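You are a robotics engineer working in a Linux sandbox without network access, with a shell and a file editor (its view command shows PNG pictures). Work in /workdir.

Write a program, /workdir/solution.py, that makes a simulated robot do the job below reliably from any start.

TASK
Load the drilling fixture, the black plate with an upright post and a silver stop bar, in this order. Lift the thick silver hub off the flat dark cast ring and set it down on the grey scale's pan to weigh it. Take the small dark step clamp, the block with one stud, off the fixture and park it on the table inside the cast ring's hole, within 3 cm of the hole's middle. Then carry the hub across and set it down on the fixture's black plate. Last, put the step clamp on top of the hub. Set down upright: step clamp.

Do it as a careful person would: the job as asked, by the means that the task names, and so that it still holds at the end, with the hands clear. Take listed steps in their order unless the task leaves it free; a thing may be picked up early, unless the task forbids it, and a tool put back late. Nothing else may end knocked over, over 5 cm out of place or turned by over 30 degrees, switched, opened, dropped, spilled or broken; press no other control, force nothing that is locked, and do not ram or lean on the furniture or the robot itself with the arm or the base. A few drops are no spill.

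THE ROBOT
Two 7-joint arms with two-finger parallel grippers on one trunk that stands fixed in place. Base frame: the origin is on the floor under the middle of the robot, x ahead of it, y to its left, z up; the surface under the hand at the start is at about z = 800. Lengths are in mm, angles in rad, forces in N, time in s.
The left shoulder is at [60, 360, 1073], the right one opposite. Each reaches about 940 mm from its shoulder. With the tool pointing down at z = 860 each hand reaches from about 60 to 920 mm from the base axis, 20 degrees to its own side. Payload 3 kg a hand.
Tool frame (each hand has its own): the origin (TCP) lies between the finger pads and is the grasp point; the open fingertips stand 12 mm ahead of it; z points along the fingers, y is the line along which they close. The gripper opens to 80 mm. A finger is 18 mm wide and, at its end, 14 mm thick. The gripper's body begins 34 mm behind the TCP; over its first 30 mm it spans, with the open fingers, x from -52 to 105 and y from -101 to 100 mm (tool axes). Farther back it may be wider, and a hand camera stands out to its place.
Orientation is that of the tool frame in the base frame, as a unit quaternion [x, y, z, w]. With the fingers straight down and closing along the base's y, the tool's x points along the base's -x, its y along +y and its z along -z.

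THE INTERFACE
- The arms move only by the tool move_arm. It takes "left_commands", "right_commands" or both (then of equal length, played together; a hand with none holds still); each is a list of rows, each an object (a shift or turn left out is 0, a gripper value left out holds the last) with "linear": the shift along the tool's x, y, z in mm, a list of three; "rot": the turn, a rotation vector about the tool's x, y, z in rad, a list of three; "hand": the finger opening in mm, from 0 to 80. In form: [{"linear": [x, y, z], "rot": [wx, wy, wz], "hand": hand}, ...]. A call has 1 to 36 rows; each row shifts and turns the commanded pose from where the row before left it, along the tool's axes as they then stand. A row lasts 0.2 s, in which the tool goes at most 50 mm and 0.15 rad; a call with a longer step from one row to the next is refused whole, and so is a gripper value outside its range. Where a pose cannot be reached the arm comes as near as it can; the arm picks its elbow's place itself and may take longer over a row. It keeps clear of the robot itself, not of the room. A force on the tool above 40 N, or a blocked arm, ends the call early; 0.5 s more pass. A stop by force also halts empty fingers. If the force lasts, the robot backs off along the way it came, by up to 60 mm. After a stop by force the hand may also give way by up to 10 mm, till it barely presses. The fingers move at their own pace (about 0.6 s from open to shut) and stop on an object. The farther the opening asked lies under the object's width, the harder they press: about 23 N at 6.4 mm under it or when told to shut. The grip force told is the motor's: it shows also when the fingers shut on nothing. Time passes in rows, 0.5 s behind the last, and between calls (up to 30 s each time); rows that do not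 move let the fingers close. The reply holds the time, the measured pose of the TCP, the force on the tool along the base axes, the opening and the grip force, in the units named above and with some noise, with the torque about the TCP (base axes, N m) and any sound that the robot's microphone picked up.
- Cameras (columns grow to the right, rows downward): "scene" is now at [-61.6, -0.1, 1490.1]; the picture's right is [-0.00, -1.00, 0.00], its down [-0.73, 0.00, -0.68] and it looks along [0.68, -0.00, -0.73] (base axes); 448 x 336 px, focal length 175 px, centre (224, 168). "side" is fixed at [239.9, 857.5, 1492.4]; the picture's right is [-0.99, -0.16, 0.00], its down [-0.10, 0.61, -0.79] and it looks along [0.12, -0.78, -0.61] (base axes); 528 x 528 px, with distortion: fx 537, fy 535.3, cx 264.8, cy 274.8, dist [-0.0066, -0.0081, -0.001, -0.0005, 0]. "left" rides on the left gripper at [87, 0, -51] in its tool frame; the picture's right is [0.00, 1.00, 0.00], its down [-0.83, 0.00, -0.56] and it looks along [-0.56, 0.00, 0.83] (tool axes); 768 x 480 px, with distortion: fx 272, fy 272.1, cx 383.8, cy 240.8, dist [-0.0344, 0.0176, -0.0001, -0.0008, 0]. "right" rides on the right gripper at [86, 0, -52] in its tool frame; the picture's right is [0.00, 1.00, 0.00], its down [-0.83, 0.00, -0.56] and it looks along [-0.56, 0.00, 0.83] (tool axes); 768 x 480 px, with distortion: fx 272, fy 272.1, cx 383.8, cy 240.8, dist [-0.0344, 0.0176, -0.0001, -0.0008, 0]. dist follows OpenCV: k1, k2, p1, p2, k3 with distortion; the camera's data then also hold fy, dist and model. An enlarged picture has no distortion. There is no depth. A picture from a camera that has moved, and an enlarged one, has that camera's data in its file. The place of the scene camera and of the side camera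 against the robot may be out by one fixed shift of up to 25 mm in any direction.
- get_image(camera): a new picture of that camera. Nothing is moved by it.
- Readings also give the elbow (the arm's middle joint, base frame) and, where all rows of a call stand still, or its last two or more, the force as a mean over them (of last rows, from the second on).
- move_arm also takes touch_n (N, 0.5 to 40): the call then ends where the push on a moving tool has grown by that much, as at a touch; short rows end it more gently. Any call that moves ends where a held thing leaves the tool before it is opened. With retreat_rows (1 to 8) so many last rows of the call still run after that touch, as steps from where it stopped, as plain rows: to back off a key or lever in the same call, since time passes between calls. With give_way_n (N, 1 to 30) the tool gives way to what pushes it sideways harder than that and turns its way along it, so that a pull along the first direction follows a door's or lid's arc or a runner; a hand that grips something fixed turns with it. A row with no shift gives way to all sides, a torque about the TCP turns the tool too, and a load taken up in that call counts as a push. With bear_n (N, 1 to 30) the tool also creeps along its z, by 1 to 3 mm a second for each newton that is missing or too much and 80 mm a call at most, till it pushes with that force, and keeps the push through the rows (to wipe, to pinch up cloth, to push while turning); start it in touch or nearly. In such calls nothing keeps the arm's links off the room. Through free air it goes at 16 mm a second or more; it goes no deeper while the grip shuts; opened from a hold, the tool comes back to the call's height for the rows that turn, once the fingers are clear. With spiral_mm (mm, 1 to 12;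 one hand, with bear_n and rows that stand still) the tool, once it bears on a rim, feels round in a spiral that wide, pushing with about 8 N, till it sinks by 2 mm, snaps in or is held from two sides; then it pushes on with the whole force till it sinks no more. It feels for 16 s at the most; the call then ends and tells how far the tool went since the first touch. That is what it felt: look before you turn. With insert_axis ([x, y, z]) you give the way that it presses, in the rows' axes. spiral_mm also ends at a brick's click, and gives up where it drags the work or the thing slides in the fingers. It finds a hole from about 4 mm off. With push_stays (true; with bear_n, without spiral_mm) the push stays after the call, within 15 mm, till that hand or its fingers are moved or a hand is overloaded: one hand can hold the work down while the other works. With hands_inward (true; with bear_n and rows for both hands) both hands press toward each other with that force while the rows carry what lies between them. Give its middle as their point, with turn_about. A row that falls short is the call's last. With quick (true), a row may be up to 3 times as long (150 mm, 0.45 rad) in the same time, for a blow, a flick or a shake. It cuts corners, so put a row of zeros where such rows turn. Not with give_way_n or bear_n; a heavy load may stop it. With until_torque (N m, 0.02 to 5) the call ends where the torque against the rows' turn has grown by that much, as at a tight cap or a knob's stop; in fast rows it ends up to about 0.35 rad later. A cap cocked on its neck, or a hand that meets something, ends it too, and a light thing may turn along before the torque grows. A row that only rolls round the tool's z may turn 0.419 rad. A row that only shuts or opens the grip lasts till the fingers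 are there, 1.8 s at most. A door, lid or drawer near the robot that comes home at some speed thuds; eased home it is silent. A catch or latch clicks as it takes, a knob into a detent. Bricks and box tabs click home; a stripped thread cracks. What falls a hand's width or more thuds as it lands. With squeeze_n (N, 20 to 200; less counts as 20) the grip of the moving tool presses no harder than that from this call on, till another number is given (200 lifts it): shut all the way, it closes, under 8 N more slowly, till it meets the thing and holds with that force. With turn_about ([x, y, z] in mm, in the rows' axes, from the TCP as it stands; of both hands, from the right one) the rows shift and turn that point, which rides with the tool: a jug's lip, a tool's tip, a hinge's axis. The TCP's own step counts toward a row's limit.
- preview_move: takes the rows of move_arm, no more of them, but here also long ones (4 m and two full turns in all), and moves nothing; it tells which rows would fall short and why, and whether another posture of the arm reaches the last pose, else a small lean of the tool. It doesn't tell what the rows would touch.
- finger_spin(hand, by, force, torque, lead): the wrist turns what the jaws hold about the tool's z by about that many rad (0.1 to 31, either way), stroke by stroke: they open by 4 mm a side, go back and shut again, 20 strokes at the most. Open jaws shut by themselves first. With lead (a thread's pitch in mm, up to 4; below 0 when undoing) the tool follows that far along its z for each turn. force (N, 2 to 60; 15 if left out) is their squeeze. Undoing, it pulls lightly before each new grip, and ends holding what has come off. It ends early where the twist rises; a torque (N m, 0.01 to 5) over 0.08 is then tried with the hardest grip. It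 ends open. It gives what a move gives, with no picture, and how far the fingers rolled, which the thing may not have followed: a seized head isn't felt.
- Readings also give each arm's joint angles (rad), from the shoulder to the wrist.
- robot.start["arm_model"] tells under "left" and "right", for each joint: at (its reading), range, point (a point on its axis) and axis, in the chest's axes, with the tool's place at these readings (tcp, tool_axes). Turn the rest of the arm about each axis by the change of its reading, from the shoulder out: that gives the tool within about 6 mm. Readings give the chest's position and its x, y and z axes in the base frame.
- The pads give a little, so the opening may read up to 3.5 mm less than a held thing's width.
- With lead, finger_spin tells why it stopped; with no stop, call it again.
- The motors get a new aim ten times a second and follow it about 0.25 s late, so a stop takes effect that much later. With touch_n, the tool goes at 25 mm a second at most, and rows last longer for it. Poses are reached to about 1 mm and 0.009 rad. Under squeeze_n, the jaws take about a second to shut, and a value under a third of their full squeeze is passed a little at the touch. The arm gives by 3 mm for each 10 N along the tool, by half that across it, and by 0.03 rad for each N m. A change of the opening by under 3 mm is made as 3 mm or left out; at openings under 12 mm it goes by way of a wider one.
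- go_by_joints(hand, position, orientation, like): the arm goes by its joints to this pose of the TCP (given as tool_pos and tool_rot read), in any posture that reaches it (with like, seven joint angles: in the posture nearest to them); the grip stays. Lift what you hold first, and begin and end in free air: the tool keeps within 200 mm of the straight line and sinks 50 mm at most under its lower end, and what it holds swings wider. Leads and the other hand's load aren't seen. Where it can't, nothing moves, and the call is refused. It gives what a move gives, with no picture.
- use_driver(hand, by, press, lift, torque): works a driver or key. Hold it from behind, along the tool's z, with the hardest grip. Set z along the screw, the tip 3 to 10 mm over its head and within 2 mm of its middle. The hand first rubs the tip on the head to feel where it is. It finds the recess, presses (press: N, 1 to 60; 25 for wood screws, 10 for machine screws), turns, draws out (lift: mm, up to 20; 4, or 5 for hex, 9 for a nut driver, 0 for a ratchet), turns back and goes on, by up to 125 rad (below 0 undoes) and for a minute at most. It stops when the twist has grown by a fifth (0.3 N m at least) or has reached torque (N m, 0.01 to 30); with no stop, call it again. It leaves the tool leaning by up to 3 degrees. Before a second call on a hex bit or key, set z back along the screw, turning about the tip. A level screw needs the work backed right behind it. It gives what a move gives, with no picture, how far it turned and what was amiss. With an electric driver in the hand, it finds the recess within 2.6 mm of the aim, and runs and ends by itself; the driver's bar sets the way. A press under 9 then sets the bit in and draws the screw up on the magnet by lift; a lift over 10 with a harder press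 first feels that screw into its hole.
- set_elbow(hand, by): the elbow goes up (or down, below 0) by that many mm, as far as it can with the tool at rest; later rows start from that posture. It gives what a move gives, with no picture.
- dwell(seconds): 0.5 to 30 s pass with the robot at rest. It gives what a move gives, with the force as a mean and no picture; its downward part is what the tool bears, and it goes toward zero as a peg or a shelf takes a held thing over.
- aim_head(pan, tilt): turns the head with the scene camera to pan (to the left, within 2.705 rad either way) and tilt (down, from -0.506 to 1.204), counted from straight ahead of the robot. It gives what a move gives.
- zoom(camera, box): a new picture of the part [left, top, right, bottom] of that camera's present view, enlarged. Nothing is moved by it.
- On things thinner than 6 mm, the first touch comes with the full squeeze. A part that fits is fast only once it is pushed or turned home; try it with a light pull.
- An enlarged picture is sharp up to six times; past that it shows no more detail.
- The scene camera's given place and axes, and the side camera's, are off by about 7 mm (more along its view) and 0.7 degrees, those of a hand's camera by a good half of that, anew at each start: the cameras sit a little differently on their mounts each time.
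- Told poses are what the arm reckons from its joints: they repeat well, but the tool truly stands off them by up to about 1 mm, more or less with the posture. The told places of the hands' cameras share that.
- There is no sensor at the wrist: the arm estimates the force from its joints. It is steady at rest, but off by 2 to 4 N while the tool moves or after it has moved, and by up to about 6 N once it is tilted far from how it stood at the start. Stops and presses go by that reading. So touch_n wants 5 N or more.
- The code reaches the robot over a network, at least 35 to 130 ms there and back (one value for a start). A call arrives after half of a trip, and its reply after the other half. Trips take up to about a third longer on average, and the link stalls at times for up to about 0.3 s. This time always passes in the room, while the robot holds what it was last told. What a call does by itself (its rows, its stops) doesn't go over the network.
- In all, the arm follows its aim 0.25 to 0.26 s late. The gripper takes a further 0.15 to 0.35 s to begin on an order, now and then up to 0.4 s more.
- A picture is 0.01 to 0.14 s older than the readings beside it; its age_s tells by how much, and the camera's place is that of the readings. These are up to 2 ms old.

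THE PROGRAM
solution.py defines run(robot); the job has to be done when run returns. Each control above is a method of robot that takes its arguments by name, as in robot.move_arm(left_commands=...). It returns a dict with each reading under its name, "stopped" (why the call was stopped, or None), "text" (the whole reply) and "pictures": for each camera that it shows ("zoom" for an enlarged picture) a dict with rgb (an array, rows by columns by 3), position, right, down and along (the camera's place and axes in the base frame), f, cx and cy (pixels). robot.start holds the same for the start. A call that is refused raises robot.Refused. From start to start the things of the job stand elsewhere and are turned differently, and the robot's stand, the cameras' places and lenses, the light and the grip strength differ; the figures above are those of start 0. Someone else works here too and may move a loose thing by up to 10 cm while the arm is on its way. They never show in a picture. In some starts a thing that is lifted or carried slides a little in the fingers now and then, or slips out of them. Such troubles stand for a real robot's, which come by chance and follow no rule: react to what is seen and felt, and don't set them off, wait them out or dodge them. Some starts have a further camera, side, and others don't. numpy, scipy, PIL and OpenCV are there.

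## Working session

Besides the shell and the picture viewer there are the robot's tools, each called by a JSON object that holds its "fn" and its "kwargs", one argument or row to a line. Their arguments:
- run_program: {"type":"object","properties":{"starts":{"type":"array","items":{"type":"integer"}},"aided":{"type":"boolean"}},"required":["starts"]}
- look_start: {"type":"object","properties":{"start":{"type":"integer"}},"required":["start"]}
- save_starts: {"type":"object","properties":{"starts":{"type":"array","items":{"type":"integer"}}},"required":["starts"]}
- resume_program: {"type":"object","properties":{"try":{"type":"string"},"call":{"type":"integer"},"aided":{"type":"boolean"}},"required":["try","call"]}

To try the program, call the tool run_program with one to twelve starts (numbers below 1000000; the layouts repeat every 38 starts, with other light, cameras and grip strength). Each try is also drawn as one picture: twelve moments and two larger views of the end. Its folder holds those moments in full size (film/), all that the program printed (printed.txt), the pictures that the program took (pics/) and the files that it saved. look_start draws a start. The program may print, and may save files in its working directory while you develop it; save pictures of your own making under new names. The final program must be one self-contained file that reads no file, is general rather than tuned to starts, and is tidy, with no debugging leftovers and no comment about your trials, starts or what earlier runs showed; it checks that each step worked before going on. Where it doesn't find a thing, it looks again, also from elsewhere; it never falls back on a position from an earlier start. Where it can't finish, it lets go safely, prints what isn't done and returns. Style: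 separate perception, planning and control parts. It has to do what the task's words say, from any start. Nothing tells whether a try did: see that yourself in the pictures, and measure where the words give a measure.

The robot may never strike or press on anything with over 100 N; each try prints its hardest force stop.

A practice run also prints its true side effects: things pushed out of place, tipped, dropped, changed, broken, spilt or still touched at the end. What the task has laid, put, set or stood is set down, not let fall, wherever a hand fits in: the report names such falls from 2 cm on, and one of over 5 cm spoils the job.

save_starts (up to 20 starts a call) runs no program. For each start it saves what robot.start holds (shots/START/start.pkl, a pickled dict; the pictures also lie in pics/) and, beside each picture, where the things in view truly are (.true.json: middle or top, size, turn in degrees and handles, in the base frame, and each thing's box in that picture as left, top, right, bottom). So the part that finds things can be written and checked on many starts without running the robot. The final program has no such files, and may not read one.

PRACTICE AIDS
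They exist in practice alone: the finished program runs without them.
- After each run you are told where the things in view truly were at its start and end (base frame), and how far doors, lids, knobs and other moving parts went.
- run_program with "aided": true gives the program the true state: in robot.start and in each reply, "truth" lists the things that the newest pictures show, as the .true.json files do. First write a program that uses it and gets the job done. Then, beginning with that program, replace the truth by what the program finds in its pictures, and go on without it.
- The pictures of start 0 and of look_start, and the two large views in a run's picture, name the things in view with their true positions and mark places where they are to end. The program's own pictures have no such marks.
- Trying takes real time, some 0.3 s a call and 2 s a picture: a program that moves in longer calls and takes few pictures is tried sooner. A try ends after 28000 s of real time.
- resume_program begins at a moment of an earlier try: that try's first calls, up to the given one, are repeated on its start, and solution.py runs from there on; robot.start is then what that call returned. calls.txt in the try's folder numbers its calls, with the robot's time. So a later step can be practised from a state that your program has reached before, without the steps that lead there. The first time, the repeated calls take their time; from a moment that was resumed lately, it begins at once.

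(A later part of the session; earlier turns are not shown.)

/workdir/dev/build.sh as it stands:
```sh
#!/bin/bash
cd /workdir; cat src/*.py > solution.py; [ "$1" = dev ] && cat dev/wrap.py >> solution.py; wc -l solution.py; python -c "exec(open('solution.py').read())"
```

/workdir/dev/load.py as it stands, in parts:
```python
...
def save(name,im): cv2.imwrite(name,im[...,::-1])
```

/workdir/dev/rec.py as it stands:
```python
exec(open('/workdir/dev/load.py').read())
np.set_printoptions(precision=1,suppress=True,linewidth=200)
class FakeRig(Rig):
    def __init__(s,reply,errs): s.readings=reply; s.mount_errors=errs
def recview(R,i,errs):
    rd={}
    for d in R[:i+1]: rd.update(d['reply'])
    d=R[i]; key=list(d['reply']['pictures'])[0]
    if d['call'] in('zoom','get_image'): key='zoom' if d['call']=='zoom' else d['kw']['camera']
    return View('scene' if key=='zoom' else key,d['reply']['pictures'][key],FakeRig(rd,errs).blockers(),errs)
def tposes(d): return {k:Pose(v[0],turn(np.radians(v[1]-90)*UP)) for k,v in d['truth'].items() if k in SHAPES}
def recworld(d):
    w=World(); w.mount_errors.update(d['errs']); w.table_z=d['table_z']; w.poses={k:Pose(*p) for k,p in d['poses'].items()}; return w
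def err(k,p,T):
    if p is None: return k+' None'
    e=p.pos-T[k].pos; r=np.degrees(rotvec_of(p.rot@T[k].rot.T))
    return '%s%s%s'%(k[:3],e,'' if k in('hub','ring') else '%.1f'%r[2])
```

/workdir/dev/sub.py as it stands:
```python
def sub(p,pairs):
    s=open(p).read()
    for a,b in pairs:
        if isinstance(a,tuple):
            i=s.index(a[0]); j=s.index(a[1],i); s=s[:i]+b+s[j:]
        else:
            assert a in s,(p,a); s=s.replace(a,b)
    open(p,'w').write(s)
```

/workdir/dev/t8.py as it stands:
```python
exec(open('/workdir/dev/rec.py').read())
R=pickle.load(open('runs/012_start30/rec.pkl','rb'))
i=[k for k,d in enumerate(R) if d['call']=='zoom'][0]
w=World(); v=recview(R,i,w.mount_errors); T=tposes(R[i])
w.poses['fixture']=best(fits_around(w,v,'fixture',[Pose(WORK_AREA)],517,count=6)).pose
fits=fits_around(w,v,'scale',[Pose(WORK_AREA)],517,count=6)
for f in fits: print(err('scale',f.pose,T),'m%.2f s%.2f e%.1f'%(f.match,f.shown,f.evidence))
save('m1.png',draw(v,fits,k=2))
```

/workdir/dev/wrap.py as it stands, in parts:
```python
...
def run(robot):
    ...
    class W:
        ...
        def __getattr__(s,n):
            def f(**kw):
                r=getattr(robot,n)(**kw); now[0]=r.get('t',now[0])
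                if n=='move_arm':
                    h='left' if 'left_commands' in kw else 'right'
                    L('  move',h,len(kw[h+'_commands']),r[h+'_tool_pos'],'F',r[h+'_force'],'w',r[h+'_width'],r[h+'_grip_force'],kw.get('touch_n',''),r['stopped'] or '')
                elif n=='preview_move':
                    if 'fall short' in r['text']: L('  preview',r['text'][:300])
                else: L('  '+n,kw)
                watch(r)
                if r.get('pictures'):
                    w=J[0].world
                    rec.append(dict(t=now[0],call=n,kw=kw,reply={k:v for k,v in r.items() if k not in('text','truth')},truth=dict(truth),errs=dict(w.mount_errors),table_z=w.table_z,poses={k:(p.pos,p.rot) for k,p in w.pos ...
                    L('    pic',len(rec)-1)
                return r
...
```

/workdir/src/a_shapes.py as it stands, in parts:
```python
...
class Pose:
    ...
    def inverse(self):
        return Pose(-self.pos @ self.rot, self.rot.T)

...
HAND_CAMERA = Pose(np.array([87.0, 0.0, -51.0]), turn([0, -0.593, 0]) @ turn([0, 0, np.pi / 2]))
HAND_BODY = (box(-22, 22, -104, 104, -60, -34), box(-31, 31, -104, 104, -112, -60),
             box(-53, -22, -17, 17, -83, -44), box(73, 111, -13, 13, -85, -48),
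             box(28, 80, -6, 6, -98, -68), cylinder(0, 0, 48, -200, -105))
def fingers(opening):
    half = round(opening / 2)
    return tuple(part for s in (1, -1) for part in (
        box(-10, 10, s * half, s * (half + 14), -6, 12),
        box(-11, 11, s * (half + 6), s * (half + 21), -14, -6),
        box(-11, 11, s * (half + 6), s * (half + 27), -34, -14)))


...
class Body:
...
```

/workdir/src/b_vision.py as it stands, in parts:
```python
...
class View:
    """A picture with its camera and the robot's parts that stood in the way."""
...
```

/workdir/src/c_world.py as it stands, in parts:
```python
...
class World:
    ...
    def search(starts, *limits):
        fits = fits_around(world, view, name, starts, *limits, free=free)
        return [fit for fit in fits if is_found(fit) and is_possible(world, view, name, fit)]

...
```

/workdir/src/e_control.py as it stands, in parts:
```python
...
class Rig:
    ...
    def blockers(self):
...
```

View /workdir/m1.png

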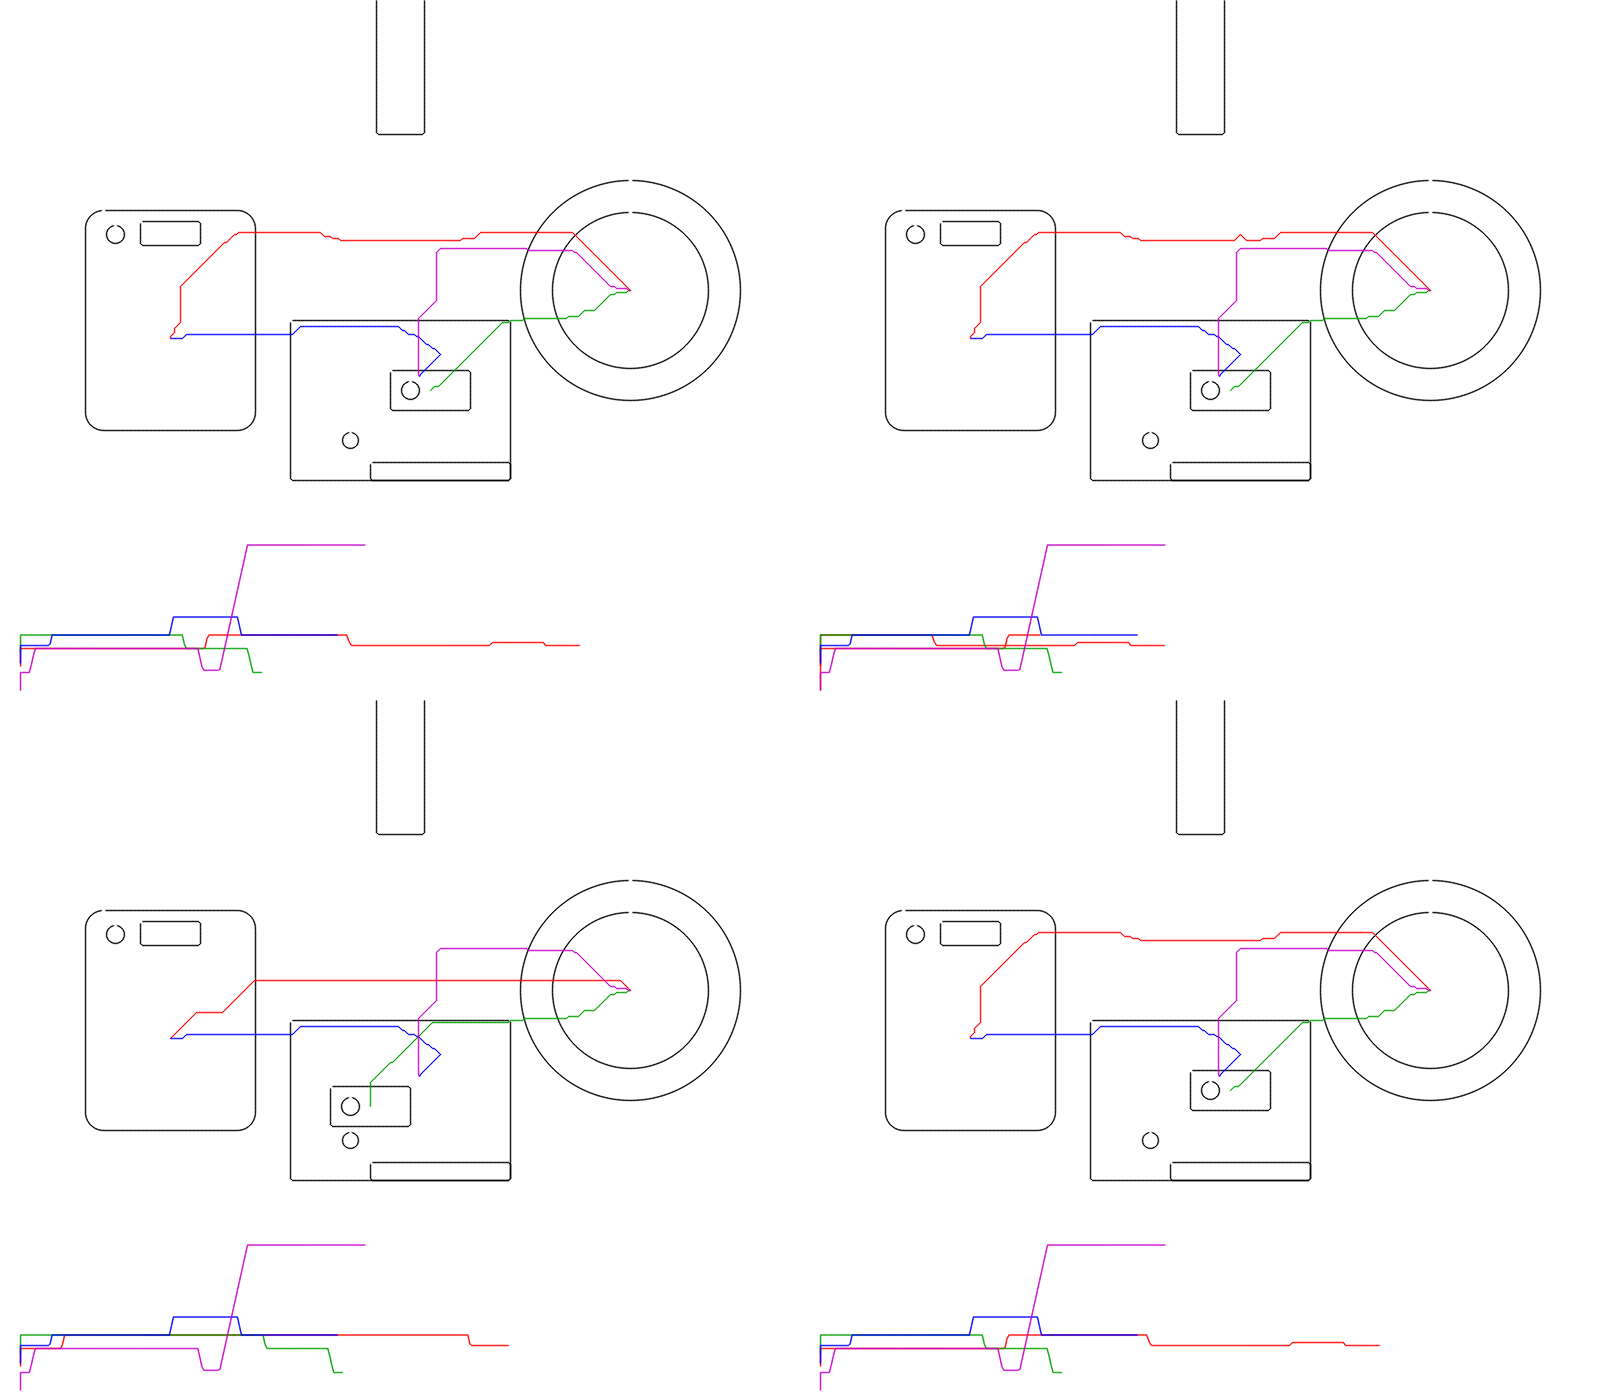

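```bash
cd /workdir; python - <<'E'
import pickle
R=pickle.load(open('runs/012_start30/rec.pkl','rb'))
for d in R[:6]: print(d['t'],d['call'],d['kw'],list(d['reply']),list(d['reply']['pictures']))
E
head -20 runs/012_start30/calls.txt | cut -c1-200
```

```text
7.2 get_image {'camera': 'scene'} ['stopped', 'taken', 'pictures'] ['scene']
7.2 zoom {'camera': 'scene', 'box': [117, 80, 330, 240]} ['stopped', '2.10 times; it has an f, cx and cy of its own', 'pictures'] ['zoom']
20.2 get_image {'camera': 'left'} ['stopped', 'taken', 'pictures'] ['left']
24.3 get_image {'camera': 'left'} ['stopped', 'taken', 'pictures'] ['left']
28.9 get_image {'camera': 'left'} ['stopped', 'taken', 'pictures'] ['left']
36.7 get_image {'camera': 'right'} ['stopped', 'taken', 'pictures'] ['right']
1 2.6 s move_arm
2 6.1 s move_arm
3 7.2 s aim_head
4 7.4 s get_image
5 7.5 s zoom
6 20.2 s move_arm
7 20.4 s get_image
8 24.3 s move_arm
9 24.4 s get_image
10 28.9 s move_arm
11 29.0 s get_image
12 32.2 s move_arm
13 36.7 s move_arm
14 36.9 s get_image
15 39.9 s move_arm
16 40.0 s get_image
17 44.7 s move_arm
18 44.8 s get_image
19 62.1 s move_arm
20 62.3 s zoom
```

```bash
cd /workdir; python - <<'E'
exec(open('dev/sub.py').read())
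sub('dev/wrap.py',[("grasped=J[0].grasped))","grasped=J[0].grasped,readings={k:v for k,v in J[0].rig.readings.items() if k.startswith(('left_','right_'))}))")])
sub('dev/rec.py',[(("def recview","def tposes"),'''def recview(R,i,errs):
    d=R[i]; key='zoom' if d['call']=='zoom' else d['kw']['camera']
    v=View('scene' if key=='zoom' else key,d['reply']['pictures'][key],[],errs)
    if 'readings' in d: v.blockers=FakeRig(d['readings'],errs).blockers()
    elif v.camera!='scene':
        g=d['grasped']; op=10 if not g else (33 if g[1]=='hub' else 18)
        v.blockers=[Body(HAND_BODY+fingers(op),v.told@HAND_CAMERA.inverse())]
    return v
''')])
E
python dev/t8.py
```

```text
sca[ -57.5 -217.1    0. ]-89.8 m0.99 s0.34 e47.2
sca[ -57.6 -182.4    0. ]90.3 m0.54 s0.57 e27.2
sca[ -57.6 -263.3    0. ]90.4 m0.45 s0.42 e12.7
sca[ -47.8 -250.4    0. ]178.8 m0.51 s0.68 e28.2
sca[ -57.6 -240.9    0. ]90.2 m0.61 s0.38 e23.6
sca[ -48.1 -192.1    0. ]-179.7 m0.57 s0.67 e36.1
```

```bash
cd /workdir; cp -r src dev/src_v1; grep -h "is_gone" runs/011*/log.txt runs/012*/log.txt | awk '{k=($3=="scene"?"head":"hand")" "$4" "$5; n[k]++} END{for(k in n) print k,n[k]}' | sort; grep "is_gone.*True" runs/011*/log.txt runs/012*/log.txt | cut -c1-150; echo; grep -h "is_gone scene" runs/011*/log.txt runs/012*/log.txt | python -c "
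import sys,collections,numpy as np
d=collections.defaultdict(list)
for l in sys.stdin:
    p=l.split(); d[p[3]].append((float(p[5][1:]),float(p[6][1:])))
for k,v in d.items(): v=np.array(v); print(k,len(v),'m',np.sort(v[:,0])[:6],'s',np.sort(v[:,1])[:6])
"; grep "locate_held" runs/011*/log.txt runs/012*/log.txt | python -c "
import sys,re,numpy as np
for l in sys.stdin:
    m=re.search(r'change\[(.*?)\]',l)
    if not m or np.linalg.norm(np.array(m.group(1).split(),float))>3: print(l[:170].rstrip())
"
```

```text
hand fixture False 49
hand hub False 48
hand ring False 37
hand ring True 1
hand scale False 77
hand scale True 1
head clamp False 61
head fixture False 61
head hub False 61
head ring False 61
head scale False 61
runs/012_start27/log.txt: 102.4     is_gone left scale True m0.22 s0.27 0.0s
runs/012_start31/log.txt: 132.4     is_gone right ring True m0.18 s0.67 0.1s

fixture 61 m [0.83 0.84 0.84 0.85 0.86 0.86] s [0.9  0.9  0.91 0.91 0.91 0.91]
scale 61 m [0.32 0.61 0.72 0.74 0.81 0.83] s [0.35 0.52 0.52 0.52 0.52 0.53]
hub 61 m [0.63 0.63 0.65 0.66 0.66 0.67] s [0.62 0.63 0.63 0.63 0.65 0.65]
ring 61 m [0.8  0.81 0.81 0.82 0.84 0.88] s [0.5 0.5 0.5 0.5 0.5 0.5]
clamp 61 m [0.71 0.75 0.75 0.76 0.76 0.76] s [1. 1. 1. 1. 1. 1.]
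runs/012_start29/log.txt: 172.0     locate_held hub None  changeNone 0.3s
runs/012_start29/log.txt: 176.9     locate_held hub None  changeNone 0.3s
runs/012_start29/log.txt: 182.3     locate_held hub err[-4.6 -0.8  1. ] yaw0.0 tilt7.6/8 m0.64 s0.80 change[-6.8 -0.2  0.5] 0.3s
runs/012_start30/log.txt: 150.8     locate_held hub err[-2.1  2.5  0.8] yaw0.0 tilt3.5/3 m0.90 s0.81 change[-2.4  3.3  0.2] 0.3s
```

```bash
cd /workdir; awk '$1>155 && $1<200' runs/012_start29/log.txt | grep -v -E "get_image" | cut -c1-190; echo; awk '$1>125 && $1<140' runs/012_start31/log.txt | grep -v -E "get_image" | cut -c1-190;  echo; awk '$1>100 && $1<106' runs/012_start27/log.txt | grep -v -E "get_image" | cut -c1-190
```

```text
 156.3   move left 6 [555.9, 377.9, 871.8] F [0.6, -1.6, 2.5] w 9.4 0.0 10 
 162.4   move left 1 [556.1, 377.9, 872.6] F [0.7, -1.4, 4.6] w 32.3 0.0  
 167.2   move left 1 [555.6, 378.4, 876.3] F [-0.1, -0.1, -24.6] w 32.5 0.1  
 167.2       >> hub (array([556., 379., 821.]), 89.0, 1)
 167.2     pic 28
 167.2     locate_held hub err[-1.7  0.4 -0.1] yaw0.0 tilt1.7/2 m0.87 s0.81 change[-0.9 -0.1 -0.1] 0.3s
 167.2     is_gone left fixture False m0.48 s0.13 0.1s
 172.0   move left 9 [563.5, 280.1, 892.5] F [1.1, -1.8, -26.1] w 32.5 0.1  
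 172.0       >> hub (array([560., 280., 836.]), 89.0, 8)
 172.0     pic 29
 172.0     locate_held hub None  changeNone 0.3s
 172.0     is_gone left fixture False m0.45 s0.09 0.1s
 176.9   move left 9 [564.2, 174.2, 903.3] F [0.4, -0.1, -23.1] w 32.5 0.1  
 176.9       >> hub (array([561., 174., 847.]), 89.0, 8)
 176.9     pic 30
 176.9     locate_held hub None  changeNone 0.3s
 176.9     is_gone left fixture False m0.78 s0.11 0.1s
 182.3   move left 8 [514.4, 128.7, 892.9] F [1.7, -0.6, -24.6] w 32.5 0.1  
 182.3       >> hub (array([511., 129., 836.]), 89.0, 8)
 182.3     pic 31
 182.3     locate_held hub err[-4.6 -0.8  1. ] yaw0.0 tilt7.6/8 m0.64 s0.80 change[-6.8 -0.2  0.5] 0.3s
 182.3     is_gone left fixture False m0.83 s0.41 0.1s
 182.3     righting [514.4 128.7 902.7] 0.0s
 186.8   move left 7 [514.5, 128.4, 902.9] F [1.1, 0.1, -25.6] w 32.5 0.0  
 186.8       >> hub (array([515., 129., 846.]), 89.0, 1)
 186.8     pic 32
 186.8     locate_held hub err[-1.9  0.4 -0.8] yaw0.0 tilt1.3/1 m0.92 s0.79 change[-0.8  0.7 -1.2] 0.3s
 186.8     is_gone left fixture False m0.82 s0.38 0.1s
 190.5   move left 14 [515.0, 129.3, 882.0] F [-2.3, 1.5, -5.4] w 32.5 0.0 8 stopped in row 13 (left hand): the force on the tool changed by as much as was asked; the commanded pose now lies
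 190.5       >> hub (array([516., 129., 825.]), 89.0, 0)
 191.9   move left 1 [514.3, 128.6, 881.9] F [1.1, 0.0, 0.6] w 10.4 0.0  
 193.6   move left 5 [514.0, 126.8, 973.9] F [0.4, -0.8, -0.5] w 10.4 0.0  
 193.6     pic 33
 193.6     locate left hub err[-1.8  0.5  0.3] yaw0.0 tilt0.1/0 m0.93 s1.00 0.2s
 193.6 PRINT done: set the hub on the fixture's plate
 196.7   move left 11 [380.9, 499.9, 1179.8] F [0.6, -1.4, 0.9] w 10.4 0.1  
 196.7   zoom {'camera': 'scene', 'box': [84, 59, 316, 232]}
 196.7     pic 34
 196.7     is_gone scene fixture False m0.89 s0.92 0.1s
 196.7     is_gone scene scale False m0.90 s1.00 0.1s
 196.7     is_gone scene hub False m0.75 s0.90 0.1s
 196.7     is_gone scene ring False m0.92 s1.00 0.1s
 196.7     is_gone scene clamp False m0.83 s1.00 0.1s
 196.7     map_table [(array([352.6,   8.2]), 61, 25)] 0.9s
 196.7 CHOOSE put the clamp on the hub left yaw -0.00 lean -0.00 room 17.9 None

 125.4   move right 1 [374.0, -35.7, 859.5] F [-0.5, -0.4, 1.1] w 17.6 37.8  
 126.2   move right 1 [373.6, -35.6, 871.6] F [0.4, -0.5, -4.5] w 17.6 37.9  
 126.2       >> clamp (array([374., -55., 837.]), 90.0, 0)
 126.2     pic 21
 126.2     locate_held clamp err[ 0.9 -0.9  1. ] yaw-0.4 tilt3.5/0 m0.80 s0.72 change[ 1.  -0.5  0.9] 0.3s
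 126.2     is_gone right ring False m0.48 s0.63 0.1s
 129.4   move right 9 [443.2, -128.1, 873.3] F [-0.1, -0.2, -3.9] w 17.6 37.6  
 129.4       >> clamp (array([ 443., -148.,  838.]), 90.0, 0)
 129.4     pic 22
 129.4     locate_held clamp err[ 0.9 -0.3  0.9] yaw-0.0 tilt2.1/0 m0.83 s0.75 change[-0.8  0.2 -0.9] 0.3s
 129.4     is_gone right ring False m0.40 s0.67 0.1s
 132.4   move right 9 [471.2, -231.4, 862.7] F [0.2, 0.1, -4.1] w 17.6 37.6  
 132.4       >> clamp (array([ 471., -251.,  828.]), 90.0, 0)
 132.4     pic 23
 132.4     locate_held clamp err[ 1.1 -0.5  1.1] yaw-0.5 tilt3.4/0 m0.77 s0.73 change[0.2 0.1 0.8] 0.4s
 132.4     is_gone right ring True m0.18 s0.67 0.1s
 132.4     locate right ring err[ 0.1 -0.5  0.1] yaw0.0 tilt0.0/0 m0.85 s0.67 0.1s
 134.3   move right 2 [473.3, -235.7, 848.9] F [-0.5, 0.5, -4.1] w 17.6 37.8  
 134.3       >> clamp (array([ 473., -255.,  814.]), 90.0, 0)
 134.3     pic 24
 134.3     locate_held clamp err[ 0.8 -0.4  1.3] yaw-0.4 tilt3.5/0 m0.80 s0.73 change[ 0.6  0.4 -0. ] 0.3s
 134.3     is_gone right ring False m0.87 s0.67 0.1s
 137.2   move right 9 [473.6, -234.9, 834.9] F [-1.1, 0.1, -2.0] w 17.6 38.0 8 stopped in row 9 (right hand): the force on the tool changed by as much as was asked; the commanded pose now li
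 137.2       >> clamp (array([ 474., -255.,  800.]), 90.0, 0)
 138.5   move right 1 [473.7, -234.9, 834.9] F [-1.0, 0.1, 1.1] w 35.7 0.0  

 102.4   move left 9 [584.9, 385.7, 884.3] F [-1.2, -1.7, -23.6] w 33.1 0.0  
 102.4       >> hub (array([585., 386., 830.]), 90.0, 0)
 102.4     pic 16
 102.4     locate_held hub err[ 0.6 -0.9 -1.8] yaw0.0 tilt0.1/0 m0.86 s0.75 change[ 0.1  0.3 -0.1] 0.3s
 102.4     is_gone left scale True m0.22 s0.27 0.0s
 102.4     locate left scale None  0.5s
 102.4   zoom {'camera': 'scene', 'box': [61, 111, 198, 213]}
 102.4     pic 17
 102.4     locate scene scale err[ 0.8 -0.7 -1.9] yaw-0.3 tilt0.0/0 m0.81 s0.52 0.5s
```

```bash
cd /workdir; grep -h -E "calibrate" runs/011*/log.txt runs/012*/log.txt | sed -e 's/tilt0.0\/0//g' -e 's/yaw0.0//g' | cut -c1-200; grep ">> ring" runs/012_start31/log.txt
```

```text
  45.7     calibrate fixture err[0.  0.7 0.9] yaw0.3  scale err[-0.9  0.7  0.9] yaw0.1  hub err[0.  0.8 0.9]   ring err[-0.4  1.4  0.9]   12.0s
  41.6     calibrate fixture err[1.1 0.5 0.3] yaw0.2  scale err[0.4 0.6 0.3] yaw0.1  hub err[0.8 0.3 0.3]   ring err[0.5 0.7 0.3]   9.6s
  43.3     calibrate fixture err[-0.5  0.2  0.8]   scale err[-0.9  0.4  0.8] yaw0.1  hub err[-0.6  0.2  0.8]   ring err[-0.9  0.7  0.8]   9.2s
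  39.0     calibrate fixture err[-0.1 -0.5 -1.8] yaw0.3  scale err[-0.9 -0.3 -1.8] yaw0.1  hub err[-0.1 -0.8 -1.8]   ring err[-0.6 -0.  -1.8]   8.8s
  41.8     calibrate fixture err[ 0.6  0.6 -0.8] yaw0.3  scale err[-0.6  1.1 -0.8] yaw0.3  hub err[ 1.3  0.9 -0.8]   ring err[ 0.9  1.4 -0.8]   9.1s
  39.8     calibrate fixture err[-0.4  0.3  0.2] yaw0.1  scale err[-0.6  0.1  0.2] yaw0.1  hub err[-0.6 -0.1  0.2]   ring err[-1.2  0.5  0.2]   8.2s
  42.5     calibrate fixture err[-0.3 -0.  -0.7] yaw0.2  scale err[-0.9 -0.2 -0.7] yaw-0.0  hub err[-0.5 -0.3 -0.7]   ring err[-0.9  0.3 -0.7]   9.7s
  37.5     calibrate fixture err[ 0.9  0.  -1.4] yaw-0.0  scale err[ 0.8  0.4 -1.4] yaw0.1  hub err[ 0.8 -0.3 -1.4]   ring err[ 0.4 -0.  -1.4]   9.5s
  42.5     calibrate fixture err[ 0.4 -0.6 -1.9] yaw0.2  scale err[-2.6 -0.  -1.9] yaw-180.0  hub err[ 0.7 -0.3 -1.9]   ring err[ 0.4  0.2 -1.9]   9.1s
  45.1     calibrate fixture err[-0.2  0.2 -0.3] yaw0.2  scale err[-1.2 -0.2 -0.3] yaw-0.0  hub err[-0.8  0.4 -0.3]   ring err[-1.7  1.5 -0.3]   9.0s
  38.7     calibrate fixture err[-0.8  0.5 -0.8] yaw0.1  scale err[-0.9  0.7 -0.8] yaw0.1  hub err[-0.8  0.4 -0.8]   ring err[-1.1  0.7 -0.8]   9.9s
  44.7     calibrate fixture err[-0.6  0.3  0.2] yaw0.1  scale err[ -82.4 -231.6    0.2] yaw-89.9  hub err[-0.8  0.1  0.2]   ring err[-1.3  0.7  0.2]   8.9s
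  40.4     calibrate fixture err[0.7 0.1 0.1]   scale err[0.5 0.1 0.1]   hub err[ 0.3 -0.2  0.1]   ring err[-1.7  3.5  0.1]   9.6s
   0.0       >> ring (array([ 474., -255.,  800.]), 90.0, 0)
```

```bash
cd /workdir; cat > dev/t8.py <<'E'
exec(open('/workdir/dev/rec.py').read())
R=pickle.load(open('runs/012_start29/rec.pkl','rb'))
ims=[]
for i in (28,29,31,32):
    w=recworld(R[i]); v=recview(R,i,w.mount_errors)
    ims.append(R[i]['reply']['pictures']['left']['rgb'])
save('m1.png',np.vstack([np.hstack(ims[:2]),np.hstack(ims[2:])]))
E
python dev/t8.py
```

```text
(no output)
```

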